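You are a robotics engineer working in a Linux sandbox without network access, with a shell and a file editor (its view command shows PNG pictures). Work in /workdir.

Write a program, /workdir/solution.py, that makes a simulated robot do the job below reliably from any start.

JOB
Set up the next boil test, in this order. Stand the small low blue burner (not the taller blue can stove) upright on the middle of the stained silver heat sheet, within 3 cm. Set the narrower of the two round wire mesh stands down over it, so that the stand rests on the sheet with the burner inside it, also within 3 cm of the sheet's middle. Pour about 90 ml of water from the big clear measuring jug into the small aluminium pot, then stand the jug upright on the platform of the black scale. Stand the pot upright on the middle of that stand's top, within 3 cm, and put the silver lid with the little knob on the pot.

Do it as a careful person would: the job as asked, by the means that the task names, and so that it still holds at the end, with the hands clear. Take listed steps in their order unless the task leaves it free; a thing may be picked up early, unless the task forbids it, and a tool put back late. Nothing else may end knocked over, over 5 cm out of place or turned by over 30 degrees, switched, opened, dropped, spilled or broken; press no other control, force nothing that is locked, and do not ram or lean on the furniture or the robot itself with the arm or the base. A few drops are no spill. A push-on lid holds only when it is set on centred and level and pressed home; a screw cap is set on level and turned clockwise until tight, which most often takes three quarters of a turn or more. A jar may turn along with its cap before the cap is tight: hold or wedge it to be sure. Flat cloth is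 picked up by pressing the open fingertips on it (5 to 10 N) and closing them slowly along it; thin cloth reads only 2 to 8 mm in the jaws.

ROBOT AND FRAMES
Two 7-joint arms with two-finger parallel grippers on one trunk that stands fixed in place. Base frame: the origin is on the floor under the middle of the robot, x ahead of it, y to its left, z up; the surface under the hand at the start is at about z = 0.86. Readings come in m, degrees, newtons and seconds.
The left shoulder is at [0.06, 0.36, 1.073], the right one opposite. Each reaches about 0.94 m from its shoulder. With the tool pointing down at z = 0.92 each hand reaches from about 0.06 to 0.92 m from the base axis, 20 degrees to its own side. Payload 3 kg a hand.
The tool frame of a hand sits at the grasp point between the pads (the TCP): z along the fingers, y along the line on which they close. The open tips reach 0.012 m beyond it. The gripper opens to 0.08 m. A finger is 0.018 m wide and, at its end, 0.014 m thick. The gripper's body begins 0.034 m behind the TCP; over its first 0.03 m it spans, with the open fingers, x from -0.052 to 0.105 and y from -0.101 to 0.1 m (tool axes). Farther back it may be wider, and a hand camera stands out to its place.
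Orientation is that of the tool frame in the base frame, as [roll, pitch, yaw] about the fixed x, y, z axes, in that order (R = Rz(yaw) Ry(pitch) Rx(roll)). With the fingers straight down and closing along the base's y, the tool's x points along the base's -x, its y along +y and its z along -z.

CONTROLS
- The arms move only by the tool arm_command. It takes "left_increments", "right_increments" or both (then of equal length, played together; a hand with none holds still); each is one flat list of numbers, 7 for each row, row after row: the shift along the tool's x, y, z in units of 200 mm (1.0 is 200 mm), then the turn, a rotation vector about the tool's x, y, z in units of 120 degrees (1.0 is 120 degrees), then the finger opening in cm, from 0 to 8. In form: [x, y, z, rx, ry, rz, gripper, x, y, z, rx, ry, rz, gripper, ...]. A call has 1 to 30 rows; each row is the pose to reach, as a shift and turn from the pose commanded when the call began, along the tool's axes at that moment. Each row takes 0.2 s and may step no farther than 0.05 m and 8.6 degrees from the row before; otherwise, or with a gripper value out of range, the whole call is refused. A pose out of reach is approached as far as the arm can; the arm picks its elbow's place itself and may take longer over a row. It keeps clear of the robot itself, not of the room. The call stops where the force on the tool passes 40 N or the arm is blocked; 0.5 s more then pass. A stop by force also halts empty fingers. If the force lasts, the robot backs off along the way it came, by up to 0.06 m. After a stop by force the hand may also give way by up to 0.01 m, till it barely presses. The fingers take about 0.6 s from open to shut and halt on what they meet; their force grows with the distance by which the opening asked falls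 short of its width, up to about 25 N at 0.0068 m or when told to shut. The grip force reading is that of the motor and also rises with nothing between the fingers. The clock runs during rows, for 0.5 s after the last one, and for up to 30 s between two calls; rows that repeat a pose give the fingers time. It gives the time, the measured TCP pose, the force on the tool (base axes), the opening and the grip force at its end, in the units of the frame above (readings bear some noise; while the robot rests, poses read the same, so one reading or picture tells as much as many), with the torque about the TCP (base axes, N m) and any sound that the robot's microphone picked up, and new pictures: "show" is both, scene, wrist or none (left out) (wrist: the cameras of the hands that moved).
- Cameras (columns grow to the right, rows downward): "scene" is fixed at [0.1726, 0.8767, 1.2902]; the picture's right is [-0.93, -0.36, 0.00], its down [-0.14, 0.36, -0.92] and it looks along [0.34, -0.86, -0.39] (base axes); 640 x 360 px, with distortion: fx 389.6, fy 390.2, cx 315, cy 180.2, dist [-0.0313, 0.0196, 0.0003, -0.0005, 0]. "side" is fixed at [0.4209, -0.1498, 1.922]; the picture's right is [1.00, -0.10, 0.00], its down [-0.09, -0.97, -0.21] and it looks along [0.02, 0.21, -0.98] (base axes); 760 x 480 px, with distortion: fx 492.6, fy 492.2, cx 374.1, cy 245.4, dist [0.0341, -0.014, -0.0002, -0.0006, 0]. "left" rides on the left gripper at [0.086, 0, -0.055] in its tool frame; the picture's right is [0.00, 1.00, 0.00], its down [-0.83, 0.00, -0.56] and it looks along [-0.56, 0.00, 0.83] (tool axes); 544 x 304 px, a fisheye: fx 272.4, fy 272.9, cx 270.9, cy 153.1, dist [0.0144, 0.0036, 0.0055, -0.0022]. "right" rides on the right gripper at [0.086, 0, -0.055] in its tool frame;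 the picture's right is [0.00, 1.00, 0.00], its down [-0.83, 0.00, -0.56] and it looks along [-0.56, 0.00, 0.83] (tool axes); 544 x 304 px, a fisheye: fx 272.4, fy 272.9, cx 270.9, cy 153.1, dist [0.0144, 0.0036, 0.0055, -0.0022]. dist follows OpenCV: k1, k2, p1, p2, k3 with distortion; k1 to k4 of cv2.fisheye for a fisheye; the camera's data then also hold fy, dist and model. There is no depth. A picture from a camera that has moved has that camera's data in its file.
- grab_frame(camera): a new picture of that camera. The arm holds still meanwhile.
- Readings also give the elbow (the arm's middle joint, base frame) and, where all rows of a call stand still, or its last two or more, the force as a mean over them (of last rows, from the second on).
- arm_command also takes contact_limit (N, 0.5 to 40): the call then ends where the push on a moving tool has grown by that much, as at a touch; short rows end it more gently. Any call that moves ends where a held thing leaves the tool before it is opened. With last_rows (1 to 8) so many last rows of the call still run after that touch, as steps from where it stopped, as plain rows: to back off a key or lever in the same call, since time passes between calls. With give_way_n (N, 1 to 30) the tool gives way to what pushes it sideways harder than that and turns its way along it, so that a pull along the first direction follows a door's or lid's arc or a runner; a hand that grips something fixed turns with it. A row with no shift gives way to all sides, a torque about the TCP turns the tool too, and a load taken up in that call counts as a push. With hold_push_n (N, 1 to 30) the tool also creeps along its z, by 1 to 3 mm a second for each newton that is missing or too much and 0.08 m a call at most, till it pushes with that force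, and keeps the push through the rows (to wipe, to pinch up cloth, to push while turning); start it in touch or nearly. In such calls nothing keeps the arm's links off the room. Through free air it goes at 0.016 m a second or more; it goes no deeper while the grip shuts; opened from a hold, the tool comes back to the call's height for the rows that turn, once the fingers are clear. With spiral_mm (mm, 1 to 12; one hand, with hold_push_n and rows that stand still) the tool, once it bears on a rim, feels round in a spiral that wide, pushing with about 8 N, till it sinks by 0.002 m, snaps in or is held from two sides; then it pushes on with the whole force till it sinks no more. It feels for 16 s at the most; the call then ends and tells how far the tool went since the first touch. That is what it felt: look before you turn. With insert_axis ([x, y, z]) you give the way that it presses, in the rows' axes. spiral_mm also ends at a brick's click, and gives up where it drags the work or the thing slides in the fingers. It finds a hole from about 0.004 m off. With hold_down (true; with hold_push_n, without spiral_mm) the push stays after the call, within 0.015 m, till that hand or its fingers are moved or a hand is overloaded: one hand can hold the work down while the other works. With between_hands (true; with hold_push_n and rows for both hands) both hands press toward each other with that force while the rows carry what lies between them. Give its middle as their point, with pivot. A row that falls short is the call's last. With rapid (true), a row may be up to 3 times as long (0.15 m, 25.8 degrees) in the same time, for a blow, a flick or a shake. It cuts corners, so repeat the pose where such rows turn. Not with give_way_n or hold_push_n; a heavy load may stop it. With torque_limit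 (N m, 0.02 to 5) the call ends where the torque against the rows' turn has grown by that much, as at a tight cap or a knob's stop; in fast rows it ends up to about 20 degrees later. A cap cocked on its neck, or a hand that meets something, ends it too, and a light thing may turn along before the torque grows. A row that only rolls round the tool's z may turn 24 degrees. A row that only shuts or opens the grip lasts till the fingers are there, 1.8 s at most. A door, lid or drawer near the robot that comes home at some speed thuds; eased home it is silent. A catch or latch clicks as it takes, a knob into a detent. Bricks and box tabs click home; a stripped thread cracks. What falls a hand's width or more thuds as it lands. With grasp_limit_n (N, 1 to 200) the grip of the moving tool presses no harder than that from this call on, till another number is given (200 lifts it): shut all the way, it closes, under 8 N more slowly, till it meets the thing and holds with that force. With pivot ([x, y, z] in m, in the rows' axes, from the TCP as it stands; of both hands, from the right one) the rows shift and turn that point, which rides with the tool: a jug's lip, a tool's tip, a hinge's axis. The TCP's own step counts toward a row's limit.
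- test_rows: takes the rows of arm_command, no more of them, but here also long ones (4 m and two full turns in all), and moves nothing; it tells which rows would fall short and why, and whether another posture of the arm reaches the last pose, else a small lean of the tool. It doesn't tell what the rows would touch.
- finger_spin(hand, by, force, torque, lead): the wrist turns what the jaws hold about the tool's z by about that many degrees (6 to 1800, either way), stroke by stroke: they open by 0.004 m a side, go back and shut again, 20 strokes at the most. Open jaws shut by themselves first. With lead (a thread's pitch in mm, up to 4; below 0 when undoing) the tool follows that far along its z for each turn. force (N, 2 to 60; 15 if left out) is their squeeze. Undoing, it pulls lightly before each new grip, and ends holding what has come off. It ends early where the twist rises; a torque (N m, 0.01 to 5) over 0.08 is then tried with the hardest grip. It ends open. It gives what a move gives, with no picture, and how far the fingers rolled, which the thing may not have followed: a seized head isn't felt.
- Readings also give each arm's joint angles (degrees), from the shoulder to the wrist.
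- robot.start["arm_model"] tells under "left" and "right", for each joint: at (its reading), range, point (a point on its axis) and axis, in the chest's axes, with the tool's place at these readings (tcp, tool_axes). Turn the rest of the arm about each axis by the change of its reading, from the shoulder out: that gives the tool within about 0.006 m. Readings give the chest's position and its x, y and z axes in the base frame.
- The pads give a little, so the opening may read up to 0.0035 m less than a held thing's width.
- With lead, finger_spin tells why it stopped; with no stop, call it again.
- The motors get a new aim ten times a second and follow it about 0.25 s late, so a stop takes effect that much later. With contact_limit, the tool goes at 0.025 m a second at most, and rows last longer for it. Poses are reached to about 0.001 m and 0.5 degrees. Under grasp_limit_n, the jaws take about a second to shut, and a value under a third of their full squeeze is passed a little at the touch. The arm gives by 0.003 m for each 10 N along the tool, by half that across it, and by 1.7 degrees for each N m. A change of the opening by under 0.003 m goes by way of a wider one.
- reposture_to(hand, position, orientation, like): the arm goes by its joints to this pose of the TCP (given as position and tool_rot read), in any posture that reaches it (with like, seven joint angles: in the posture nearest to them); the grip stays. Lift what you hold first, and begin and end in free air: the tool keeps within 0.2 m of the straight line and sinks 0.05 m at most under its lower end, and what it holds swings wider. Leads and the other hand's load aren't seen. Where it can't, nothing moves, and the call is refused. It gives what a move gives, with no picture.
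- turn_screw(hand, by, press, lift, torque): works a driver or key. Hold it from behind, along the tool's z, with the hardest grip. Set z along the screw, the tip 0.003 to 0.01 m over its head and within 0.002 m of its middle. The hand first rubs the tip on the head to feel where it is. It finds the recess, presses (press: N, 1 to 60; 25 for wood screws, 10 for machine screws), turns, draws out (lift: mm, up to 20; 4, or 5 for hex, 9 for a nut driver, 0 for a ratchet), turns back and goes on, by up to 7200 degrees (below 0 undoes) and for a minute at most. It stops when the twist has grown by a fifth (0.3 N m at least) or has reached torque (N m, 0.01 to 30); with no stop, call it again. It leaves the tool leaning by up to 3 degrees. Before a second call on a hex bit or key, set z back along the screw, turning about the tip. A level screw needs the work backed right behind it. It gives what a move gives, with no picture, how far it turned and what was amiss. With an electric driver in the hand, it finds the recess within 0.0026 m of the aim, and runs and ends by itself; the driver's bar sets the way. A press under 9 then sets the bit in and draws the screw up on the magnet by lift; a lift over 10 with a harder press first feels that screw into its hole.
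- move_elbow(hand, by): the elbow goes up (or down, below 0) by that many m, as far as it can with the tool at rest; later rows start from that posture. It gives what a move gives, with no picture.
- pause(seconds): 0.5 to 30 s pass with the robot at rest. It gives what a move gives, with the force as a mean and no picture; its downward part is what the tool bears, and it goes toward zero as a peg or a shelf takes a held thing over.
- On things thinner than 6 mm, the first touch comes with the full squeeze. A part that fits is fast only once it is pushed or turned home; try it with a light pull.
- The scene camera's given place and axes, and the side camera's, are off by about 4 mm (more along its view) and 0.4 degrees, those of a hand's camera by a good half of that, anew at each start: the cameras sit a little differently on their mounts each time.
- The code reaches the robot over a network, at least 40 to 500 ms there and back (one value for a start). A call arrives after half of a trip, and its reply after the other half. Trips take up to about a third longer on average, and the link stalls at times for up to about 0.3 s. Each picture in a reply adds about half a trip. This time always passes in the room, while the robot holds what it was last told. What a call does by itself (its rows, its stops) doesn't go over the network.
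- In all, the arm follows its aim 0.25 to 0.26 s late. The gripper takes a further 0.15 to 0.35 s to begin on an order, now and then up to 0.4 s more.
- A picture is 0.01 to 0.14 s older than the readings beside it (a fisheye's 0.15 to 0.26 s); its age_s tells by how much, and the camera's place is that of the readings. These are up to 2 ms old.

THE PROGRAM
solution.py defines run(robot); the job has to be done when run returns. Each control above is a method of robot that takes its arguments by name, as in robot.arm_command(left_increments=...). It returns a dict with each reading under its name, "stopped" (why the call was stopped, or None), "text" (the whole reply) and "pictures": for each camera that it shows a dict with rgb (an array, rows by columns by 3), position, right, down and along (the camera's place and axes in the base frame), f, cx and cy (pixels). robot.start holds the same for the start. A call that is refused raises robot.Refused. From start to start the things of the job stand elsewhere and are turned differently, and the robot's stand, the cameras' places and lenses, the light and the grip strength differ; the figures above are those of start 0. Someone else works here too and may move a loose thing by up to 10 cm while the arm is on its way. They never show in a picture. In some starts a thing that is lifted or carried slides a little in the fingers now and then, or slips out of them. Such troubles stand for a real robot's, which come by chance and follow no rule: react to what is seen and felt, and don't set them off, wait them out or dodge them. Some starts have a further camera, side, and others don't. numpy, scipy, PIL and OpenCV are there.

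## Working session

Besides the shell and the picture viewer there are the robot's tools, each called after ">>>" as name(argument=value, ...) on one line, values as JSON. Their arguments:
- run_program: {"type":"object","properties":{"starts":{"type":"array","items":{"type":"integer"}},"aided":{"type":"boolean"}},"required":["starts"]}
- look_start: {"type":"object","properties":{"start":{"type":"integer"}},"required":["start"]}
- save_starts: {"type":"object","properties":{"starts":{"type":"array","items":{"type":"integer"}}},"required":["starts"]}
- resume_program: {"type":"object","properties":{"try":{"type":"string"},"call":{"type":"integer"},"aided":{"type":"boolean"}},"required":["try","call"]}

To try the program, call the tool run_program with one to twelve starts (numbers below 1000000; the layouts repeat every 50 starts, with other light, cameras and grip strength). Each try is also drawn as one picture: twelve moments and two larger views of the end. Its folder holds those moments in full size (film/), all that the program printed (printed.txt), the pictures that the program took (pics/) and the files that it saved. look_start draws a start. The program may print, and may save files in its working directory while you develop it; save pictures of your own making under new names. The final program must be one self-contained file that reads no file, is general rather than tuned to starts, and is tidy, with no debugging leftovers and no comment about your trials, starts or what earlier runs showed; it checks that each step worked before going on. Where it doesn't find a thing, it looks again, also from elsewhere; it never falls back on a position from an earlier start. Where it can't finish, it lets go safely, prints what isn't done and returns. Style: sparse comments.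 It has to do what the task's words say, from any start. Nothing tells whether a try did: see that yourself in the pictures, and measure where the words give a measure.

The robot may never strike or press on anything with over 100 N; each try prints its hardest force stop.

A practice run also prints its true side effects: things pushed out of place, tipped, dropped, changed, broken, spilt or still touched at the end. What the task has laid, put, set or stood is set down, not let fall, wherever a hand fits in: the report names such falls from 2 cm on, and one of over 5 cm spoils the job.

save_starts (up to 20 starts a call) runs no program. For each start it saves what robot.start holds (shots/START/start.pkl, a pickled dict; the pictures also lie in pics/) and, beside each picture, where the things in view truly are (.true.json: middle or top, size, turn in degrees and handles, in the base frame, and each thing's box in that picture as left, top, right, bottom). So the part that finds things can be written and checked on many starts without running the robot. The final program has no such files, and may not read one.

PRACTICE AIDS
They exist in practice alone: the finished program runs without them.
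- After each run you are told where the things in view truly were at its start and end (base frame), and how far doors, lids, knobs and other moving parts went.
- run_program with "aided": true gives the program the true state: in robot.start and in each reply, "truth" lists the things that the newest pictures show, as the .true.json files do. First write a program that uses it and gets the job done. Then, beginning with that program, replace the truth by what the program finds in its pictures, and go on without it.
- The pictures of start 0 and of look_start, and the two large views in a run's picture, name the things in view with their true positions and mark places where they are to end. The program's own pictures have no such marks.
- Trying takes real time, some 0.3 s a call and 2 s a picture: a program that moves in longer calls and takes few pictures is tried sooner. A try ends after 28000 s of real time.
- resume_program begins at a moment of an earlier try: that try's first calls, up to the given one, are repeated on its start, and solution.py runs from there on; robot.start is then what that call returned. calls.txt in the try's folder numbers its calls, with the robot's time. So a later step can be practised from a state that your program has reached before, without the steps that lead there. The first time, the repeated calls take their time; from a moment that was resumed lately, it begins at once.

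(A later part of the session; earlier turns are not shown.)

```bash
cd /workdir/dev; cat core.py view.py
```

```text
"""Sets up the boil test: burner, mesh stand, 90 ml of water, jug on the scale, pot and lid."""
from copy import copy
from dataclasses import dataclass, field, replace

import cv2
import numpy as np
from scipy.optimize import least_squares
from scipy.spatial.transform import Rotation

TABLE = 0.86
SHEET = TABLE + 0.002
PLATFORM = TABLE + 0.018
UP = np.array([0.0, 0.0, 1.0])
SHOULDERS = {'left': np.array([0.06, 0.36]), 'right': np.array([0.06, -0.36])}


    """A step did not go as planned and has to be thought over."""


class Trouble(Exception):
    """The job cannot go on."""


# Geometry

def norm(v):
    return np.linalg.norm(v, axis=-1)


def apart(a, b):
    return norm(a[..., :2] - b[..., :2])


def heading(degrees):
    a = np.radians(degrees)
    return np.stack([np.cos(a), np.sin(a), 0 * a], -1)


def azimuth(v):
    return np.degrees(np.arctan2(v[..., 1], v[..., 0]))


def wrap(degrees, period=360):
    return (degrees + period / 2) % period - period / 2


def turn(axis, degrees):
    return Rotation.from_rotvec(np.asarray(axis, float) * degrees, degrees=True).as_matrix()


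def angle(R, S):
    return np.degrees(Rotation.from_matrix(R.T @ S).magnitude())


def down(yaw, pitch=0):
    """Tool axes with the fingers down, swung toward the heading yaw by pitch."""
    return turn(UP, yaw) @ turn([0, 1, 0], -pitch) @ np.diag([-1.0, 1.0, -1.0])


def at(point, z):
    return np.array([point[0], point[1], z])


def ring(r, z, count=24):
    return r * heading(np.arange(count) * 360 / count) + z * UP


# Upright cylinders that cover each thing: (distance from its axis along its heading, radius, height)
COLUMNS = {
    'burner': [(0, 0.025, 0.022)],
    'lid': [(0, 0.034, 0.021)],
    'pot': [(0, 0.034, 0.059), (0.042, 0.009, 0.050)],
    'stand': [(-0.0075, 0.028, 0.037), (0.0075, 0.028, 0.037)],
    'jug': [(0, 0.060, 0.145), (0.085, 0.020, 0.145), (-0.060, 0.014, 0.145)],
    'scale': [(0, 0.085, 0.0), (-0.047, 0.085, 0.0)],
    'sheet': [(0, 0.1, 0.0)],
}


@dataclass
class Thing:
    name: str
    base: np.ndarray
    yaw: float = 0.0
    lean: np.ndarray = field(default_factory=lambda: np.zeros(2))

    @property
    def pose(self):
        return np.array([*self.base, self.yaw, *self.lean])

    @property
    def axes(self):
        return turn([*self.lean, 0], 1) @ turn(UP, self.yaw)

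    @property
    def top(self):
        return self.base + COLUMNS[self.name][0][2] * UP

    def columns(self):
        return [(self.base + out * heading(self.yaw), r, h) for out, r, h in COLUMNS[self.name]]

    def outline(self):
        local = [[out, 0, 0] + ring(r, z) for out, r, h in COLUMNS[self.name] for z in (0, h)]
        return self.base + np.concatenate(local) @ self.axes.T


def posed(name, pose):
    return Thing(name, pose[:3], pose[3], pose[4:])


def hand_points(opening):
    """Points on the fingers, body, camera and wrist in the tool frame."""
    half = opening / 2
    finger = [(half, 0.012), (half + 0.014, 0.012), (half + 0.024, -0.015)]
    points = [(x, s * y, z) for x in (-0.009, 0.009) for s in (-1, 1) for y, z in finger]
    points += [(x, y, -0.034) for x in (-0.024, 0.024) for y in np.linspace(-0.102, 0.102, 9)]
    points += [(x, y, -0.045) for x in (-0.053, 0.07, 0.11) for y in (-0.018, 0.018)]
    return np.concatenate([points, ring(0.06, -0.09, 8)])


def clearance(points, things, margin=0.0):
    """Least gap between points (last two axes) and things that are widened by margin."""
    gap = np.ones(points.shape[:-2])
    for thing in things:
        for foot, r, h in thing.columns():
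            each = np.maximum(apart(points, foot) - r - margin, points[..., 2] - foot[2] - h)
            gap = np.minimum(gap, each.min(-1))
    return gap


def headroom(points, things, gap, margin=0.0):
    """How far points (last two axes) have to rise to pass over the things by gap."""
    rise = np.full(points.shape[:-2], -1.0)
    for thing in things:
        for foot, r, h in thing.columns():
            each = np.where(apart(points, foot) < r + gap + margin, foot[2] + h + gap - points[..., 2], -1)
            rise = np.maximum(rise, each.max(-1))
    return rise


# The arms

@dataclass
class Load:
    """A held thing: its base and axes in the tool frame."""
    name: str
    offset: np.ndarray
    axes: np.ndarray


class Arm:
    """One arm, moved by poses in the base frame."""

    def __init__(self, robot, side):
        self.robot, self.side = robot, side
        self.reading = robot.start
        self.opening = 0.08
        self.load = None
        self.stops = 0
        self.p, self.R = self.measured()
        self.yaw = self.reachable_yaw(azimuth(-self.R[:, 0]), self.p)

    def read(self, name):
        return np.array(self.reading[f'{self.side}_{name}'])

    def measured(self):
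        return self.read('position'), Rotation.from_euler('xyz', self.read('tool_rot'), degrees=True).as_matrix()

    def bearing(self, point):
        return azimuth(point[..., :2] - SHOULDERS[self.side])

    def wrist_angle(self, yaw, point):
        """Last joint's angle from the middle of its range, with the fingers down."""
        return (yaw - self.bearing(point)) * (1 if self.side == 'left' else -1) + 45

    def reachable_yaw(self, yaw, point):
        return min((wrap(yaw) + k for k in (-360, 0, 360)), key=lambda a: abs(self.wrist_angle(a, point)))

    def take(self, thing):
        here, axes = self.measured()
        self.load = Load(thing.name, axes.T @ (thing.base - here), axes.T @ thing.axes)

    def carried(self):
        here, axes = self.measured()
        own = axes @ self.load.axes
        lean = np.degrees(np.arcsin([-own[1, 2], own[0, 2]]))
        return Thing(self.load.name, here + axes @ self.load.offset, azimuth(own[:, 0]), lean)

    def level(self, yaw):
        """Tool axes at this yaw that hold the load upright."""
        up = down(yaw) @ self.load.axes[:, 2]
        return Rotation.align_vectors([UP], [up])[0].as_matrix() @ down(yaw)

    def rows(self, poses):
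        rows = []
        for p, R in poses:
            spin = Rotation.from_matrix(self.R.T @ R).as_rotvec(degrees=True)
            rows += [*(self.R.T @ (p - self.p) / 0.2), *(spin / 120), 100 * self.opening]
        return {f'{self.side}_increments': [float(v) for v in rows]}

    def follow(self, poses, **options):
        """Runs through the poses and returns why it stopped short, or None."""
        for first in range(0, len(poses), 30):
            part = poses[first:first + 30]
            self.reading = self.robot.arm_command(**self.rows(part), **options)
            self.p, self.R = part[-1]
            here, axes = self.measured()
            stopped = self.reading['stopped']
            if not stopped and (norm(here - self.p) > 0.012 or angle(axes, self.R) > 4):
                stopped = 'fell short'
            if stopped:
                self.p, self.R = here, axes
                return stopped
        return None

    def attempt(self, p=None, R=None, yaw=None, step=0.035, swing=7.0, **options):
        """Straight move that eases in and out; with yaw, the wrist turns to it the way that its range allows."""
        p = self.p if p is None else np.asarray(p, float)
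        spin = 0.0 if yaw is None else yaw - self.yaw
        if R is None:
            R = self.R if yaw is None else down(yaw)
        rest = Rotation.from_matrix(self.R.T @ turn(UP, -spin) @ R).as_rotvec(degrees=True)
        rows = max(norm(p - self.p) / step, (abs(spin) + norm(rest)) / swing)
        count = np.arange(1, int(rows) + 4)
        speed = np.minimum(1, np.minimum(count, count[::-1]) / 3)
        while speed.sum() < rows:
            speed = np.insert(speed, len(speed) // 2, 1.0)
        shares = np.cumsum(speed) / speed.sum()
        poses = [(self.p + (p - self.p) * s, turn(UP, spin * s) @ self.R @ turn(rest, s)) for s in shares]
        stopped = self.follow(poses, **options)
        if stopped:
            spin *= shares[np.argmin([angle(S, self.R) + 1e3 * norm(q - self.p) for q, S in poses])]
        self.yaw += spin
        return stopped

    def move(self, *args, **options):
        stopped = self.attempt(*args, **options)
        if stopped:
            self.stops += 1
            raise (Again if self.stops < 5 else Trouble)(f'the {self.side} arm stopped: {stopped}')

    def settle(self, p, R=None, yaw=None):
        """Creeps to the pose until the measured one agrees."""
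        R = self.R if R is None else R
        self.move(p, R, yaw, step=0.01, swing=4)
        for _ in range(2):
            here, axes = self.measured()
            if apart(here, p) < 0.0006 and angle(axes, R) < 0.6:
                break
            self.move(self.p + 0.6 * (p - here), R @ axes.T @ self.R, step=0.01)

    def rub_in(self):
        """Circles under a light push, so that a lid's skirt finds the opening."""
        radii = np.interp(np.arange(30), [0, 5, 22, 27], [0, 0.002, 0.002, 0])
        self.follow([(self.p + r * heading(30 * k), self.R) for k, r in enumerate(radii)], hold_push_n=2)
        self.p = self.measured()[0]

    def fingers(self, opening, force=200):
        self.opening = opening
        self.follow([(self.p, self.R)] * 6, grasp_limit_n=force)

    def pause(self, seconds):
        self.reading = self.robot.pause(seconds=seconds)

    def weigh(self, seconds):
        """What the hand bears; only a long mean of the force resolves a few millilitres."""
        weights = []
        for _ in range(seconds // 30):
            self.pause(30)
            weights.append(-self.read('mean force')[2])
        return np.mean(weights)


# Pictures

def blur(image, sigma):
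    return cv2.GaussianBlur(image, (0, 0), sigma)


def sample(image, uv):
    """Bilinear look-up of pixel positions of any shape."""
    flat = uv.reshape(-1, 2).astype(np.float32)
    padded = np.resize(flat, (-(-len(flat) // 1024) * 1024, 2)).reshape(-1, 1024, 2)
    values = cv2.remap(image, padded, None, cv2.INTER_LINEAR, borderMode=cv2.BORDER_REPLICATE)
    return values.reshape(-1, *image.shape[2:])[:len(flat)].reshape(uv.shape[:-1] + image.shape[2:])


def tones(picture):
    """Brightness, redness and blueness, on a log scale."""
    logs = np.log(picture['rgb'].astype(np.float32) + 12)
    return blur(logs.mean(2), 0.6), blur(logs[..., 0] - logs[..., 1], 1), blur(logs[..., 2] - logs[..., 1], 1)


class Camera:
    """What is learnt about a wrist camera: the bench's colour in it and its mount's shift (m) and turn (degrees)."""

    def __init__(self, picture):
        light, red, blue = tones(picture)
        wood = red > np.percentile(red, 80)
        self.wood = [np.median(tone[wood]) for tone in (light, red, blue)]
        self.mount = np.zeros(6)


class View:
    """A wrist camera's picture with its geometry and colour cues."""

    def __init__(self, picture, camera, tool, opening):
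        self.picture, self.camera = picture, camera
        self.remount()
        self.light, self.red, self.blue = (tone - wood for tone, wood in zip(tones(picture), camera.wood))
        wireless = cv2.morphologyEx(self.light, cv2.MORPH_CLOSE, np.ones((5, 5)))
        self.wiry = blur(np.minimum(wireless - self.light, 0.06), 2)
        self.solid = blur(cv2.morphologyEx(wireless, cv2.MORPH_GRADIENT, np.ones((5, 5))), 2)
        self.ink = self.red - blur(self.red, 2.5)
        self.colour = np.dstack([self.light, 2 * self.red, 2 * self.blue]) / 0.15
        self.haze = np.dstack([0.15 * self.light, self.red]) / 0.03
        self.tint = self.red / 0.03
        self.free = np.zeros_like(self.light)
        self.free[2:-2, 2:-2] = 1
        profile = ((-0.002, 0.013), (0.015, 0.013), (-0.002, -0.006), (0.026, -0.018), (0.012, -0.034), (0.03, -0.034))
        for side in (-1, 1):
            finger = np.array([(x, side * (opening / 2 + y), z) for x in (-0.011, 0.011) for y, z in profile])
            self.free = self.without(tool[0] + finger @ tool[1].T).free

    def without(self, points):
        """The same view, blind to what the points enclose."""
        view = copy(self)
        view.free = self.free.copy()
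        cv2.fillConvexPoly(view.free, cv2.convexHull(self.project(points).astype(np.int32)), 0)
        return view

    def shows(self, points):
        return sample(self.free, self.project(points)).mean(-1)

    def remount(self):
        axes = np.array([self.picture[k] for k in ('right', 'down', 'along')])
        self.origin = self.picture['position'] + self.camera.mount[:3] @ axes
        self.axes = turn(self.camera.mount[3:], 1) @ axes

    def distort(self, theta):
        return theta * np.polyval([*self.picture['dist'][::-1], 1], theta * theta)

    def project(self, points):
        x, y, z = np.moveaxis((points - self.origin) @ self.axes.T, -1, 0)
        r = np.hypot(x, y) + 1e-9
        scale = self.distort(np.arctan2(r, z)) / r
        c = self.picture
        return np.stack([c['cx'] + c['f'] * x * scale, c['cy'] + c['fy'] * y * scale], -1)

    def on_plane(self, uv, z):
        c = self.picture
        xy = (uv - [c['cx'], c['cy']]) / [c['f'], c['fy']]
        bent = norm(xy) + 1e-9
        theta = bent
        for _ in range(6):
            theta = theta * bent / self.distort(theta)
        rays = np.concatenate([xy * (np.sin(theta) / bent)[..., None], np.cos(theta)[..., None]], -1) @ self.axes
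        return self.origin + rays * ((z - self.origin[2]) / rays[..., 2])[..., None]


def grain_map(view, grid):
    """The bench's grain as seen from straight above, and where the view shows it well."""
    uv = view.project(grid)
    grain = sample(view.light, uv)
    grain = blur(grain, 1.2) - blur(grain, 5)
    grain /= np.sqrt(blur(grain ** 2, 10)) + 0.004
    usable = (sample(view.free, uv) > 0.99) & (norm(grid - view.origin) < 1.7 * (view.origin[2] - TABLE))
    return np.clip(128 + 40 * grain, 0, 255).astype(np.uint8), cv2.erode(usable.astype(np.uint8), np.ones((21, 21)))


def matches(first, second, usable):
    """Places in two maps that show the same speck."""
    def patch(image, place):
        return cv2.getRectSubPix(image, (25, 25), place.tolist())

    a = cv2.goodFeaturesToTrack(first, 300, 0.05, 10, mask=usable, blockSize=13)
    if a is None:
        return np.zeros((2, 0, 2))
    a, b = a[:, 0], cv2.calcOpticalFlowPyrLK(first, second, a, None, winSize=(25, 25), maxLevel=1)[0][:, 0]
    alike = [cv2.matchTemplate(patch(first, p), patch(second, q), cv2.TM_CCOEFF_NORMED)[0, 0] for p, q in zip(a, b)]
    keep = (np.array(alike) > 0.75) & (norm(a - b) < 12)
    return a[keep], b[keep]


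def calibrate(views, height):
    """Corrects the camera's mount so that the bench's grain agrees between its views; height gives the surface."""
    middle = np.mean([v.on_plane(np.array([v.picture['cx'], v.picture['cy']]), TABLE) for v in views], 0)
    span = np.arange(-0.25, 0.25, 0.001)
    grid = middle + np.stack(np.broadcast_arrays(span[None], span[:, None], 0.0), -1)
    maps, usable = zip(*(grain_map(v, grid) for v in views))
    pairs = []
    for i, j in zip(*np.triu_indices(len(views), 1)):
        a, b = (grid[0, 0] + np.pad(0.001 * places, ((0, 0), (0, 1)))
                for places in matches(maps[i], maps[j], usable[i] & usable[j]))
        pairs.append((views[i], views[i].project(a), views[j], views[j].project(b), height(a)))
    doubt = np.repeat([0.002, 0.25], 3)

    def misfit(mount):
        views[0].camera.mount = mount
        for v in views:
            v.remount()
        gaps = [(v.on_plane(p, z) - w.on_plane(q, z))[:, :2].ravel() / 0.0005 for v, p, w, q, z in pairs]
        return np.concatenate([*gaps, mount / doubt])

    mount = np.zeros(6)
    for scale in (4, 0.7):
        mount = least_squares(misfit, mount, loss='cauchy', f_scale=scale, x_scale=doubt).x
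    misfit(mount)
```

```bash
cd /workdir/dev; cat job.py | head -420
```

```text
# The job

@dataclass
class Grip:
    """Where the fingers take a thing, how wide it is there, and their opening and squeeze."""
    height: float
    width: float
    opening: float
    force: float
    out: float = 0.0
    around: float = 0.0
    flare: float = 0.0

    def spot(self, thing):
        return thing.base + self.out * heading(thing.yaw + self.around) + self.height * UP

    def axes(self, thing, yaw, pitch):
        return turn(heading(thing.yaw + self.around + 90), self.flare) @ down(yaw, pitch)


GRIPS = {
    'burner': Grip(0.017, 0.048, 0.072, 20),
    'stand': Grip(0.036, 0.055, 0.070, 10),
    'pot': Grip(0.042, 0.062, 0.080, 20),
    'lid': Grip(0.023, 0.014, 0.040, 15),
    'jug': Grip(0.115, 0.0035, 0.036, 200, out=0.0567, around=34, flare=3.4),
}
HOVER = 0.065
YAWS = np.arange(-240, 130, 5.0)
JUG_LIP = np.array([-0.0725, 0.0, 0.145])
JUG_SKIN = np.concatenate([[JUG_LIP], ring(0.018, 0), ring(0.035, 0),
                           *(ring(0.051 + 0.06 * z, z) for z in np.linspace(0, 0.145, 15))])
WATER = 90.0
NEWTONS_PER_ML = 0.00981
ML_PER_DEGREE = 19.5
BRIM = 58.3  # the full jug does not run below this tilt
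TILTS = np.arange(0, 78, 0.1)


def aim(target, distance, yaw, pitch):
    """The hand's pose that has its camera look at the target."""
    camera = np.array([0.086, 0, -0.055]) + distance * np.array([-0.56, 0, 0.83])
    return target - down(yaw, pitch) @ camera, yaw, pitch


class Job:
    def __init__(self, robot):
        self.robot = robot
        self.left, self.right = Arm(robot, 'left'), Arm(robot, 'right')
        self.eyes = Eyes(robot)
        self.things, self.origins, self.missing = {}, {}, set()
        self.overview = []
        self.water, self.full_weight = 0.0, None
        self.surveyed = self.poured = False

    @property
    def middle(self):
        return self.eyes.sheet.base

    def others(self, *names):
        return [t for t in self.things.values() if t.name not in names]

    def last_stood(self, name):
        return self.things.get(name) or self.origins[name][0]

    # Moving about

    def travel(self, arm, p, yaw, pitch=0, gap=0.015):
        """Goes to a pose; a load stays as low as the things on the way allow, an empty hand keeps well above them."""
        points, step, margin = hand_points(arm.read('opening')), 0.035, 0.0
        if arm.load:
            here, axes = arm.measured()
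            points, step = np.concatenate([points, (arm.carried().outline() - here) @ axes]), 0.02
        elif apart(p, arm.p) > 0.1:
            margin = 0.08
        R, spin = arm.level(yaw) if arm.load else down(yaw, pitch), yaw - arm.yaw
        shares = np.linspace(0, 1, 50)
        sweep = np.array([points @ ((1 - s) * arm.R + s * turn(UP, -spin) @ R).T @ turn(UP, spin * s).T
                          + arm.p + (p - arm.p) * s for s in shares])
        rise = headroom(sweep, self.others(), gap, margin)
        z = np.max(rise + arm.p[2] + (p[2] - arm.p[2]) * shares) if rise.max() > 0 else 0
        if z > arm.p[2]:
            arm.move(at(arm.p, z), step=step)
        z = max(z, p[2], min(arm.p[2], p[2] + margin))
        arm.move(at(p, z), R, yaw, step=step)
        if z > p[2]:
            arm.move(p, step=0.02, contact_limit=8)

    def park(self, arm):
        p = np.array([0.36, 0.42 if arm is self.left else -0.42, 1.16])
        if norm(arm.p - p) > 0.02:
            self.travel(arm, p, 0)

    def use(self, arm, name=None):
        """Gets the other arm out of the way and frees the hands of all but the named thing."""
        other = self.right if arm is self.left else self.left
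        self.put_back(other)
        self.park(other)
        if arm.load and arm.load.name != name:
            self.put_back(arm)

    def room(self, name, spots, yaws, opening):
        """Rates the left hand's yaws at each grip spot by the room round the hand and its wrist's travel."""
        points = np.array([hand_points(opening) @ down(yaw).T for yaw in yaws])
        gaps = clearance(points + spots[:, None, None], self.others(name))
        wrist = abs(self.left.wrist_angle(yaws, spots[:, None]))
        return np.where(wrist < 150, np.minimum(gaps, 0.02) - 2e-5 * wrist, -1)

    def roomy_yaw(self, name, base, near, yaws=YAWS, opening=None):
        grip = GRIPS[name]
        rating = self.room(name, base[None] + grip.height * UP, yaws, opening or grip.opening)[0]
        return yaws[np.argmax(rating - 4e-5 * abs(yaws - near))]

    def free_spots(self, name):
        """Empty, level places in front of the sheet's middle, and how well the left hand gets at them."""
        x, y = np.meshgrid(np.arange(-0.34, -0.05, 0.015), np.arange(-0.36, 0.25, 0.015))
        spots = self.middle + np.stack([x, y, 0 * x], -1).reshape(-1, 3)
        spots[:, 2] = self.eyes.surface(spots)
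        reach = apart(spots, SHOULDERS['left'])
        spots = spots[(reach > 0.36) & (reach < 0.72) & (apart(spots, self.middle) > 0.13)]
        spots = spots[(self.eyes.inset(spots) > 0.038) | self.eyes.bare(self.overview, spots)]
        gaps = clearance(spots[:, None], self.others(name))
        spots, gaps = spots[gaps > 0.06], gaps[gaps > 0.06]
        if not len(spots):
            raise Trouble(f'there is no room for the {name}')
        room = self.room(name, spots + GRIPS[name].height * UP, YAWS[::3], GRIPS[name].opening)
        return spots, np.percentile(room, 80, axis=1) + 0.3 * np.minimum(gaps, 0.10)

    # Looking

    def look(self, arm, name=None):
        """Takes a picture, measures the named thing in it and notes others that have been moved."""
        view = self.regard_load(arm) if arm.load else self.eyes.view(arm)
        if arm.load and arm.load.name not in ('stand', 'jug'):
            view = view.without(arm.carried().outline())
        for thing in self.others('scale', name):
            stacked = any(apart(thing.base, t.base) < 0.02 for t in self.others(thing.name))
            if not stacked and view.shows(thing.outline()) > 0.9 and norm(view.origin - thing.base) < 0.35:
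                if not self.eyes.confirm([view], thing):
                    self.relocate(view, thing, 1.2)
        if name is None:
            return None
        thing = self.things[name]
        if name == 'stand' and 'burner' in self.things:
            view = view.without(self.things['burner'].outline())
        seen = self.eyes.confirm([view], thing)
        if seen:
            self.note(seen)
        elif not self.relocate(view, thing, 1.0):
            self.missing.add(name)
        if name in self.missing:
            raise Again(f'the {name} is not where it was')
        return self.things[name]

    def relocate(self, view, thing, strict):
        """Finds a thing near where it was; to tell which way the jug now points takes more views than this one."""
        seen = self.eyes.seek([view], thing.name, around(thing.base, 0.13), thing.yaw, strict)
        if seen is None:
            return False
        self.note(seen)
        if thing.name == 'jug':
            self.missing.add('jug')
        return True

    def view_from(self, arm, pose):
        self.travel(arm, *pose)
        return self.eyes.view(arm)

    def clues(self, arm, name):
        """Where the thing may be: where it was last, then wherever views from elsewhere suggest."""
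        side = 1 if arm is self.left else -1
        if name in self.things:
            yield self.things[name]
        for x, y, yaw in ((0.36, 0.22, 0), (0.62, 0.20, 0), (0.48, 0.05, 0), (0.42, 0.42, -30), (0.60, 0.25, -70)):
            view = self.view_from(arm, (np.array([x, side * y, 1.13]), side * yaw, -12))
            seen = self.eyes.seek([view], name, strict=0.85)
            if seen:
                yield seen

    def search(self, name):
        """Follows up each clue with close views from two sides."""
        arm, swing = (self.right, 70) if name in ('jug', 'scale') else (self.left, -70)
        self.use(arm)
        for clue in self.clues(arm, name):
            target = (clue.base + clue.top) / 2
            views = [self.view_from(arm, aim(target, 0.28, arm.bearing(target) + s, -15)) for s in (0, swing)]
            seen = self.eyes.confirm(views, clue, 1, trust=1) or self.eyes.seek(views, name, around(target, 0.15))
            if seen:
                return self.note(seen)
        raise Trouble(f'the {name} cannot be found')

    def note(self, thing):
        if thing.name == 'sheet':
            self.eyes.sheet = thing
        else:
            self.things[thing.name] = thing
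        self.missing.discard(thing.name)
        return thing

    def spot(self, views, name, area=BENCH):
        seen = self.eyes.seek(views, name, area)
        return self.note(seen) if seen else self.search(name)

    def survey(self):
        left, right, eyes = self.left, self.right, self.eyes
        right.move([0.36, -0.17, 1.2], down(0, -6), 0)
        left.move([0.35, 0.25, 1.17], down(0, -6), 0)
        lefts, rights = ([eyes.view(arm), eyes.view(Arm(self.robot, arm.side), self.robot.start['pictures'][arm.side])]
                         for arm in (left, right))
        self.spot(lefts + rights, 'sheet')
        self.spot(rights, 'scale')
        self.spot(lefts[:1] + rights, 'jug')
        self.park(left)
        for pose in (aim(self.things['scale'].base + [0, 0.05, 0], 0.3, 60, -10),
                     aim(self.things['jug'].base, 0.36, 0, -28)):
            rights.append(self.view_from(right, pose))
        self.park(right)
        for pose in (aim(self.middle, 0.27, 0, -8), aim(self.middle, 0.25, -80, -8)):
            lefts.append(self.view_from(left, pose))
        for views in (lefts, rights):
            calibrate(views, eyes.surface)
        self.overview = lefts + rights
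        for views, thing in ((lefts, eyes.sheet), (rights, self.things['scale']), (rights, self.things['jug'])):
            self.note(eyes.confirm(views, thing, trust=1) or thing)
        for name in ('pot', 'stand'):
            self.spot(lefts[2:], name, around(self.middle, 0.18))
        for name in ('burner', 'lid'):
            self.spot(lefts + rights[:1], name)
        self.surveyed = True

    # Picking up and setting down

    def slant(self, name):
        """Pitch of the hand that keeps the wrist clear of the shoulder when a thing stands very near it."""
        reach = apart(self.last_stood(name).base, SHOULDERS['left'])
        return -min(260 * (0.31 - reach), 30) if reach < 0.29 and name in ('burner', 'lid') else 0

    def plan_grasp(self, arm, thing, near):
        """The grip and the hand's yaw; the jug is pinched by its wall, on either side of the handle."""
        grip, yaws = GRIPS[thing.name], YAWS
        if thing.name == 'jug':
            yaw = arm.reachable_yaw(thing.yaw + grip.around - 90, thing.base)
            if abs(arm.wrist_angle(yaw, grip.spot(thing))) < 145:
                return grip, yaw
            return replace(grip, around=-grip.around), arm.reachable_yaw(thing.yaw - grip.around + 90, thing.base)
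        if thing.name == 'stand':
            yaws = wrap(thing.yaw) + np.array([-360, -180, 0, 180])
        elif thing.name == 'pot':
            yaws = yaws[abs(wrap(yaws - thing.yaw, 180)) < 40]
        elif self.slant(thing.name):
            yaws = yaws[abs(yaws - arm.bearing(thing.base)) < 25]
        return grip, self.roomy_yaw(thing.name, thing.base, near, yaws)

    def hold(self, arm, name, near=None):
        """Picks the thing up, with the hand's yaw near the given one if there is a choice."""
        self.use(arm, name)
        if arm.load:
            return
        thing, pitch = self.things[name], self.slant(name)
        grip, yaw = self.plan_grasp(arm, thing, arm.bearing(thing.base) if near is None else near)
        arm.opening = grip.opening
        self.missing.add(name)  # till it is seen from above
        self.travel(arm, grip.spot(thing) + HOVER * UP, yaw, pitch)
        for doubt, above in ((0.015, 0.04), (0.003, 0.035)):
            seen = self.look(arm, name)
            spin = wrap(seen.yaw - thing.yaw, 180 if name == 'stand' else 360)
            if abs(spin) > 15 and name == 'jug':
                self.missing.add(name)
            if apart(seen.base, thing.base) > doubt or abs(spin) > 15:
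                raise Again(f'the {name} has moved')
            thing, yaw = seen, yaw + spin * (name in ('stand', 'jug'))
            arm.settle(grip.spot(thing) + above * UP, grip.axes(thing, yaw, pitch), yaw)
        start = arm.p
        if not arm.attempt(start - above * UP, step=0.006, contact_limit=4):
            arm.fingers(0, grip.force)
            if abs(arm.read('opening') - grip.width) < min(0.005, 0.7 * grip.width):
                arm.take(thing)
                self.origins[name] = self.things.pop(name), yaw
                arm.move(arm.p + 0.015 * UP, step=0.006)
                self.regard_load(arm)
                return
            arm.fingers(grip.opening)
        arm.move(start + 0.02 * UP, step=0.012)
        raise Again(f'the fingers missed the {name}')

    def is_empty(self, arm):
        return arm.read('opening') < 0.6 * GRIPS[arm.load.name].width - 0.001

    def write_off_load(self, arm):
        """Marks the load as lost somewhere below the hand, and lifts the hand clear of it."""
        thing = arm.carried()
        tops = [t.top[2] for t in self.others('burner') if apart(t.base, thing.base) < 0.015]
        below = max([*self.eyes.surface([thing.base]), *tops])
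        self.things[thing.name] = Thing(thing.name, at(thing.base, below), thing.yaw)
        self.missing.add(thing.name)
        arm.load = None
        arm.attempt(arm.p + HOVER * UP, step=0.015)

    def regard_load(self, arm):
        """Measures how the load hangs in the hand, and returns the view."""
        view = self.eyes.view(arm)
        if self.is_empty(arm):
            raise Again(f'the {arm.load.name} slipped out')
        arm.take(self.eyes.held(view, arm.carried()) or arm.carried())
        return view

    def set_down(self, arm, base, yaw, above=0.01, opening=None):
        """Lowers the load till it stands with its base at the given point, and lets go."""
        name = arm.load.name
        self.travel(arm, base - arm.level(yaw) @ arm.load.offset + (above + 0.005) * UP, yaw, gap=0.01)
        for _ in range(3):
            self.regard_load(arm)
            R = arm.level(yaw)
            arm.settle(base - R @ arm.load.offset + above * UP, R)
            start = arm.p
            touched = arm.attempt(start - (above + 0.015) * UP, step=0.003, contact_limit=2)
            if touched and arm.carried().base[2] < base[2] + (0.009 if name == 'jug' else 0.004):
                break
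            arm.move(start + 0.005 * UP, step=0.006)
        else:
            raise Again(f'the {name} does not come to rest')
        if name == 'lid' and base[2] > PLATFORM:
            arm.rub_in()
        self.things[name] = Thing(name, base, arm.carried().yaw)
        arm.load = None
        arm.fingers(opening or GRIPS[name].opening)
        arm.move(arm.p + HOVER * UP, down(yaw), step=0.012)
        self.look(arm, name)

    def put_back(self, arm):
        if arm.load:
            thing, yaw = self.origins[arm.load.name]
            self.set_down(arm, thing.base, yaw)

    def peek(self, arm, name, yaw, beyond, aside=0.0):
        """Brings the load above the named thing, but out of the camera's way, and measures where that stands."""
        thing = self.things[name]
        inward = min((heading(yaw + s) for s in (-90, 90)), key=lambda way: way[0])
        base = thing.top + 0.02 * UP + beyond * heading(yaw) + aside * inward
        self.travel(arm, base - arm.level(yaw) @ arm.load.offset, yaw)
        seen = self.look(arm, name)
        if apart(seen.base, thing.base) > 0.005:
            raise Again(f'the {name} has moved')
        return seen

    # The steps

    def move_aside(self, name):
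        arm = self.left
        self.hold(arm, name)
        spots, rating = self.free_spots(name)
        rating -= 0.05 * apart(spots, arm.p)
        if name == 'pot':
            rating += self.pouring_room(spots, 0.01)
        spot = spots[np.argmax(rating)]
        self.set_down(arm, spot, self.roomy_yaw(name, spot, arm.yaw))

    def fetch(self, name, near=None):
        """Takes a thing with the fingers straight down, if need be after setting it farther out."""
        if self.slant(name):
            self.move_aside(name)
        self.hold(self.left, name, near)

    def pouring_room(self, spots, slack):
        """Rates places for the pot; far below zero where the jug cannot pour into it."""
        fits = ((apart(spots, SHOULDERS['right']) < 0.70 - 2 * slack) & (apart(spots, self.middle) > 0.115 + slack)
                & (spots[..., 0] < self.middle[0] - 0.05 - slack) & (spots[..., 2] < TABLE + 0.01))
        tail = spots - 0.13 * heading(self.right.bearing(spots) - 110)
        return np.where(fits, 0.2 * np.minimum(apart(tail, self.middle), 0.11), -10)

    def place_burner(self):
        arm = self.left
        away = at(self.middle - self.things['stand'].base, 0)
        if norm(away) < 0.048:
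            return self.move_aside('stand')
        spot = self.middle + away / norm(away) * np.clip(0.066 - norm(away), 0, 0.014)
        yaw = self.roomy_yaw('burner', spot, -30, opening=0.06)
        self.fetch('burner', yaw)
        self.travel(arm, spot - 0.02 * heading(yaw) + 0.07 * UP, yaw)
        self.look(arm)
        if clearance(spot[None], self.others()) < 0.03:
            raise Again('the middle of the sheet is not free')
        self.set_down(arm, spot, yaw, opening=0.06)

    def place_stand(self):
        arm = self.left
        self.hold(arm, 'stand')
        self.set_down(arm, self.peek(arm, 'burner', arm.yaw, 0.035).base, arm.yaw, above=0.03)

    def lip(self):
        """The spout's tip in the tool frame. Tipping toward it from the fingers twists the jug little in them."""
        return self.right.load.offset + self.right.load.axes @ JUG_LIP

    def pour_path(self):
        """A pose for each of the tilts: from where the jug hangs till its spout is low over the pot's middle."""
        arm, load, way = self.right, self.right.load, azimuth(self.right.R @ self.lip())
        axes = Rotation.from_rotvec(np.outer(TILTS, heading(way + 90)), degrees=True).as_matrix() @ arm.R
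        raised = np.interp(TILTS, [0, BRIM - 4], [1, 0])
        places = self.things['pot'].base - 0.006 * heading(way) - axes @ self.lip()
        places += np.outer(raised, at(arm.p - places[0], 0))
        skin = places[:, None] + (load.offset + JUG_SKIN @ load.axes.T) @ axes.transpose(0, 2, 1)
        floor = np.interp(raised, [0, 1], [TABLE + 0.028, arm.carried().base[2]])
        heights = np.maximum(headroom(skin, self.others(), 0.017), floor - skin[..., 2].min(1))
        heights = np.max(heights - 0.004 * abs(TILTS - TILTS[:, None]), 1)
        return list(zip(places + heights[:, None] * UP, axes))

    def tip(self, path, tilt, rate):
        """Moves along the path to this tilt, by rate degrees a row, and returns the tilt measured."""
        arm = self.right
        start = angle(path[0][1], arm.R)
        tilts = np.linspace(start, tilt, int(abs(tilt - start) / rate) + 2)[1:]
        stopped = arm.follow([path[np.argmin(abs(TILTS - t))] for t in tilts])
        if stopped:
            raise Again(f'the pour was cut short: {stopped}')
        return angle(path[0][1], arm.measured()[1])

    def splash(self, path, goal):
        """Creeps on till the measured tilt is at the goal, lets the water run, and eases off."""
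```

```bash
cd /workdir/dev; tail -n +420 job.py; cat fault.py; cat aid.py; cat sm.sh
```

```text
        """Creeps on till the measured tilt is at the goal, lets the water run, and eases off."""
        for tilt in np.arange(goal - 0.3, goal + 1.5, 0.2):
            if self.tip(path, tilt, 0.25) > goal - 0.15:
                break
        self.right.pause(2)
        reached = angle(path[0][1], self.right.measured()[1])
        self.tip(path, tilt - 2.5, 0.5)
        return reached

    def gauge(self):
        """Weighs the jug to learn how much has left it."""
        arm = self.right
        weight = arm.weigh(60 if self.full_weight else 90)
        if self.is_empty(arm):
            raise Again('the jug slipped out')
        self.full_weight = self.full_weight or weight
        self.water = max(self.full_weight - weight, 0) / NEWTONS_PER_ML
        self.poured = self.water > WATER - 6
        self.eyes.models['jug'] = jug_model(self.water)

    def measure_out(self, path):
        """Pours by splashes, each reckoned from the weight after the last."""
        tilt = BRIM + self.water / ML_PER_DEGREE
        self.tip(path, tilt, 2.2)
        while not self.poured:
            goal = tilt + (WATER - self.water) / ML_PER_DEGREE
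            if goal > TILTS[-1] - 2:
                raise Trouble('the jug gives too little water')
            tilt = self.splash(path, goal)
            self.gauge()

    def pour(self):
        arm = self.right
        self.hold(arm, 'jug')
        pot = self.things['pot']
        yaw = arm.reachable_yaw(arm.bearing(pot.base) - 110 - azimuth(down(0) @ self.lip()), pot.base)
        beside = np.sign(arm.load.offset[1]) * heading(yaw + 90)
        self.travel(arm, pot.base + 0.215 * UP + 0.04 * beside - 0.02 * heading(yaw), yaw)
        self.gauge()
        if apart(self.look(arm, 'pot').base, pot.base) > 0.006:
            raise Again('the pot has moved')
        if not self.poured:
            path = self.pour_path()
            try:
                self.measure_out(path)
            finally:
                self.tip(path, 0, 2.0)

    def place_jug(self):
        arm, scale = self.right, self.things['scale']
        self.hold(arm, 'jug')
        yaws = YAWS + 120
        yaws = yaws[abs(arm.wrist_angle(yaws, scale.base)) < 130]
        self.set_down(arm, scale.base, yaws[np.argmin(abs(yaws - arm.yaw))])

    def place_pot(self):
        arm = self.left
        self.hold(arm, 'pot')
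        yaw = self.roomy_yaw('pot', self.middle + 0.037 * UP, arm.yaw)
        self.set_down(arm, self.peek(arm, 'stand', yaw, 0.02, 0.07).top, yaw)

    def place_lid(self):
        arm = self.left
        self.fetch('lid')
        yaw = np.clip(arm.yaw, -60, 30)
        self.set_down(arm, self.peek(arm, 'pot', yaw, 0.03, 0.03).base + 0.057 * UP, yaw)

    def stands(self, name, place, within):
        thing = self.things.get(name)
        return thing is not None and apart(thing.base, place) < within and abs(thing.base[2] - place[2]) < 0.006

    def to_do(self):
        """What is left of the job, in order."""
        burner, stand, pot = map(self.last_stood, ('burner', 'stand', 'pot'))
        steps = [
            ('moving the pot aside', lambda: self.move_aside('pot'),
             self.poured or ('pot' in self.things and self.pouring_room(pot.base, 0) > -1)),
            ('the burner on the sheet', self.place_burner, self.stands('burner', self.middle, 0.022)),
            ('the stand over the burner', self.place_stand,
             self.stands('stand', burner.base, 0.012) and self.stands('stand', self.middle, 0.026)),
            ('the water in the pot', self.pour, self.poured),
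            ('the jug on the scale', self.place_jug, self.stands('jug', self.things['scale'].base, 0.012)),
            ('the pot on the stand', self.place_pot, self.stands('pot', stand.top, 0.006)),
            ('the lid on the pot', self.place_lid, self.stands('lid', pot.top, 0.004))]
        return [(label, step) for label, step, done in steps if not done]

    def work(self):
        setbacks = 0
        for _ in range(30):
            try:
                if not self.surveyed:
                    self.survey()
                elif self.missing:
                    self.search(min(self.missing))
                elif self.to_do():
                    self.to_do()[0][1]()
                else:
                    return
                setbacks = 0
            except Again as reason:
                print(f'Trying again: {reason}')
                setbacks += 1
                self.recover(regrip=setbacks % 4 == 0)
        raise Trouble('too many attempts failed')

    def recover(self, regrip):
        for arm in (self.left, self.right):
            if arm.load:
                arm.pause(2)
                if self.is_empty(arm):
                    self.write_off_load(arm)
                elif regrip:
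                    self.let_go(arm)
            elif arm.reading.get('stopped'):
                arm.attempt(arm.p + HOVER * UP, step=0.015)

    def let_go(self, arm):
        """Stands the load back where it came from, or else straight below."""
        try:
            self.put_back(arm)
        except Again:
            if arm.load:
                if not self.is_empty(arm):
                    arm.attempt(arm.p + (TABLE - 0.01 - arm.carried().base[2]) * UP, step=0.004, contact_limit=2)
                    arm.fingers(GRIPS[arm.load.name].opening)
                self.write_off_load(arm)

    def withdraw(self):
        for action in (self.let_go, self.park):
            for arm in (self.left, self.right):
                try:
                    action(arm)
                except (Again, Trouble, self.robot.Refused) as reason:
                    print(f'The {arm.side} arm could not withdraw: {reason}')

    def report(self):
        undone = [label for label, _ in self.to_do()] if self.surveyed else ['all steps']
        undone += [f'finding the {name} again' for name in sorted(self.missing)]
        print('Not done: ' + '; '.join(undone) if undone else 'The boil test is set up.')
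        print(f'Water poured, by weight: {self.water:.0f} ml')


def run(robot):
    job = Job(robot)
    try:
        job.work()
    except (Trouble, Again, robot.Refused) as reason:
        print(f'Stopped: {reason}')
    job.withdraw()
    job.report()


def _corrupt(r, j):
    k = int(abs(j.left.robot.start['left_position'][0]) * 1e4) % 2
    for n, d in ((('stand', [-0.13, 0.2]), ('lid', [0.05, -0.2])) if k else (('burner', [0.1, 0.22]), ('jug', [0.2, -0.1]), ('pot', [-0.13, 0.27]))):
        j.things[n] = Thing(n, at(j.things[n].base[:2] + d, TABLE)); j.missing.add(n)
        debug('CORRUPT', n)
hook(Job, 'survey', after=_corrupt)


import pickle, time, traceback, sys
NAMES = {'burner': 'small blue burner', 'stand': 'small mesh pot stand', 'pot': 'aluminium pot', 'lid': 'aluminium pot lid', 'jug': 'water jug', 'scale': 'scale platform', 'sheet': 'aluminium heat sheet'}
T0 = time.time(); LOG = []; CALLS = []; NOW = [0.0]; DBG = []; TRUTH = {}; FRESH = set(); JOB = []
np.set_printoptions(precision=1, suppress=True, linewidth=200)
def debug(*a):
    DBG.append('%.0f/%.0f ' % (NOW[0], time.time() - T0) + ' '.join(str(x) for x in a))
def true_pose(T, name):
    t = T[NAMES[name]]
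    if name == 'scale': return np.array([*t['top'], t['yaw'] + 90, 0, 0])
    if name == 'sheet': return np.array([t['centre'][0] + 0.001, t['centre'][1] + 0.0055, SHEET, t['yaw'] + 90, 0, 0])
    hh = {'burner': 0.011, 'lid': 0.0105, 'pot': 0.0293, 'stand': 0.0183, 'jug': 0.0723}[name]
    b = at(t['centre'], t['centre'][2] - hh); yaw = t['yaw']
    if name == 'jug': b = b - 0.0145 * heading(yaw)
    if name == 'pot': b = b - 0.0051 * heading(yaw + 90) - 0.0018 * heading(yaw); yaw += 125
    return np.array([*b, yaw, 0, 0])
def err(t):
    if NAMES[t.name] not in TRUTH: return f'at {t.base * 1000} {t.yaw:.0f}'
    e = t.pose - true_pose(TRUTH, t.name)
    return f"err {e[:3] * 1000}" + (f" {wrap(e[3], 180 if t.name == 'stand' else 360):.0f}d" if t.name not in ('burner', 'lid') else '') + f" tilt {TRUTH[NAMES[t.name]].get('tilt')}" + ('' if NAMES[t.name] in FRESH else ' STALE')
class Spy:
    def __init__(s, robot): s._r = robot; s.start = robot.start; s.Refused = robot.Refused
    def __getattr__(s, k):
        f = getattr(s._r, k)
        def g(**kw):
            rep = f(**kw)
            if 'time' in rep: NOW[0] = rep['time']
            CALLS.append((k, kw, {a: b for a, b in rep.items() if a != 'pictures'}))
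            if rep.get('stopped') and 'as much as was asked' not in rep['stopped']: debug('STOP', rep['stopped'])
            if 'out of reach' in rep.get('text', '') and k != 'test_rows': debug('REACH', rep['text'][:200].replace('\n', ' '))
            if 'sound' in rep.get('text', ''): debug('SOUND', [l for l in rep['text'].split('\n') if 'sound' in l])
            if kw.get('hold_push_n'): debug('PUSH', kw['hold_push_n'], rep['left_position'], rep['left_wrist_force'], [(t['centre'], t.get('tilt')) for t in rep.get('truth') or [] if t['name'] in (NAMES['lid'], NAMES['pot'], NAMES['stand'])])
            if k == 'grab_frame' and rep.get('truth'):
                now = {t['name']: t for t in rep['truth']}; FRESH.clear(); FRESH.update(now)
                mine = [NAMES[a.load.name] for a in (JOB[0].left, JOB[0].right) if a.load]
                for n, t in now.items():
                    if n in TRUTH and 'centre' in t and norm(np.subtract(t['centre'], TRUTH[n]['centre'])[:2]) > 0.003 and n not in mine:
                        debug('   MOVED', n, TRUTH[n]['centre'], '->', t['centre'], t['yaw'], t.get('tilt'))
                TRUTH.update(now)
            return rep
        return g
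def hook(cls, name, before=None, after=None):
    f = getattr(cls, name)
    def g(self, *a, **k):
        if before: before(self, *a, **k)
        r = f(self, *a, **k)
        if after: after(r, self, *a, **k)
        return r
    setattr(cls, name, g)
def on_view(v, eyes, arm, picture=None):
    f = sys._getframe(2); tag = f.f_code.co_name + '<' + f.f_back.f_code.co_name + '<' + f.f_back.f_back.f_code.co_name
    J = JOB[0]
    LOG.append(dict(tag=tag, cam=arm.side, pic=v.picture, state={k: x for k, x in arm.reading.items() if k not in ('pictures', 'text', 'truth')}, truth=dict(TRUTH), now=list(FRESH), t=NOW[0],
                    load=arm.load and (arm.load.name, arm.carried().pose), things={n: t.pose for n, t in J.things.items()}, water=J.water))
    debug('pic', len(LOG) - 1, tag)
hook(Eyes, 'view', after=on_view)
hook(Eyes, 'fit', after=lambda r, e, views, t, sp, pull=0: debug('  fit', t.name, f'{r[1]:.2f}', 'shift', (r[0].base - t.base) * 1000, err(r[0]) if not (t.name in HANDLES) else err(r[0]), r[0].lean if sp[4] else ''))
hook(Eyes, 'orient', after=lambda r, e, views, t, trust: t.name in HANDLES and abs(wrap(r.yaw - t.yaw)) > 3 and debug('  orient', t.name, f'{t.yaw:.0f}->{r.yaw:.0f}', err(r)))
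hook(Eyes, 'seek', before=lambda e, views, n, *a, **k: debug('  seek', n))
hook(Job, 'gauge', after=lambda r, j: debug('gauge', round(j.water, 1)))
hook(Arm, 'weigh', after=lambda r, a, s: debug('weigh', s, r))
hook(Arm, 'fingers', after=lambda r, a, o, *f: debug('fingers', o, a.read('opening'), a.load and err(a.carried())))
hook(Job, 'recover', before=lambda j, regrip: debug('SETBACK', sys.exc_info()[1], 'REGRIP' * regrip))
hook(Job, 'splash', after=lambda r, j, p, a: debug('splashed to', round(r, 2), 'goal', round(a, 2)))
for _n in ('survey', 'search', 'move_aside', 'place_burner', 'place_stand', 'pour', 'place_jug', 'place_pot', 'place_lid'):
    hook(Job, _n, before=lambda j, *a, _n=_n: debug('==', _n, *a))
hook(Job, 'set_down', before=lambda j, arm, base, yaw, **k: debug('set_down', arm.load.name, base * 1000, round(yaw)))
_run = globals().get('run')
def run(robot):
    robot = Spy(robot); TRUTH.update({t['name']: t for t in robot.start.get('truth') or []})
    hook(Job, '__init__', after=lambda r, j, rb: JOB.append(j))
    try:
        _run(robot) if _run else Job(robot).work()
    except Exception:
        debug(traceback.format_exc()); print(traceback.format_exc()[-150:])
    debug('end', 'water', round(JOB[0].water, 1), 'setbacks', [d.split(' ', 2)[2][:60] for d in DBG if 'SETBACK' in d])
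    pickle.dump((LOG, {s: (c.mount, c.wood) for s, c in JOB[0].eyes.cameras.items()}), open('log.pkl', 'wb')); pickle.dump(CALLS, open('calls.pkl', 'wb')); open('dbg.txt', 'w').write('\n'.join(DBG) + '\n')
    print(DBG[-1][:200])
#!/bin/bash
# short digest of runs
for d in /workdir/runs/$1*; do echo -n "# ${d##*/} "; grep -E "MOVED|SETBACK|STOP|REACH|SOUND|Error|gauge|splashed|== search" $d/dbg.txt | grep -v "MOVED.*, 0.9[0-9]*\] ->" | sed 's#/[0-9]* # #; s/splashed to/@/; s/ goal.*//; s/gauge //' | cut -c1-${2:-130} | tr '\n' ';'; grep "fit lid" $d/dbg.txt | tail -1 | sed 's/.*err/ lid err/'; done
```

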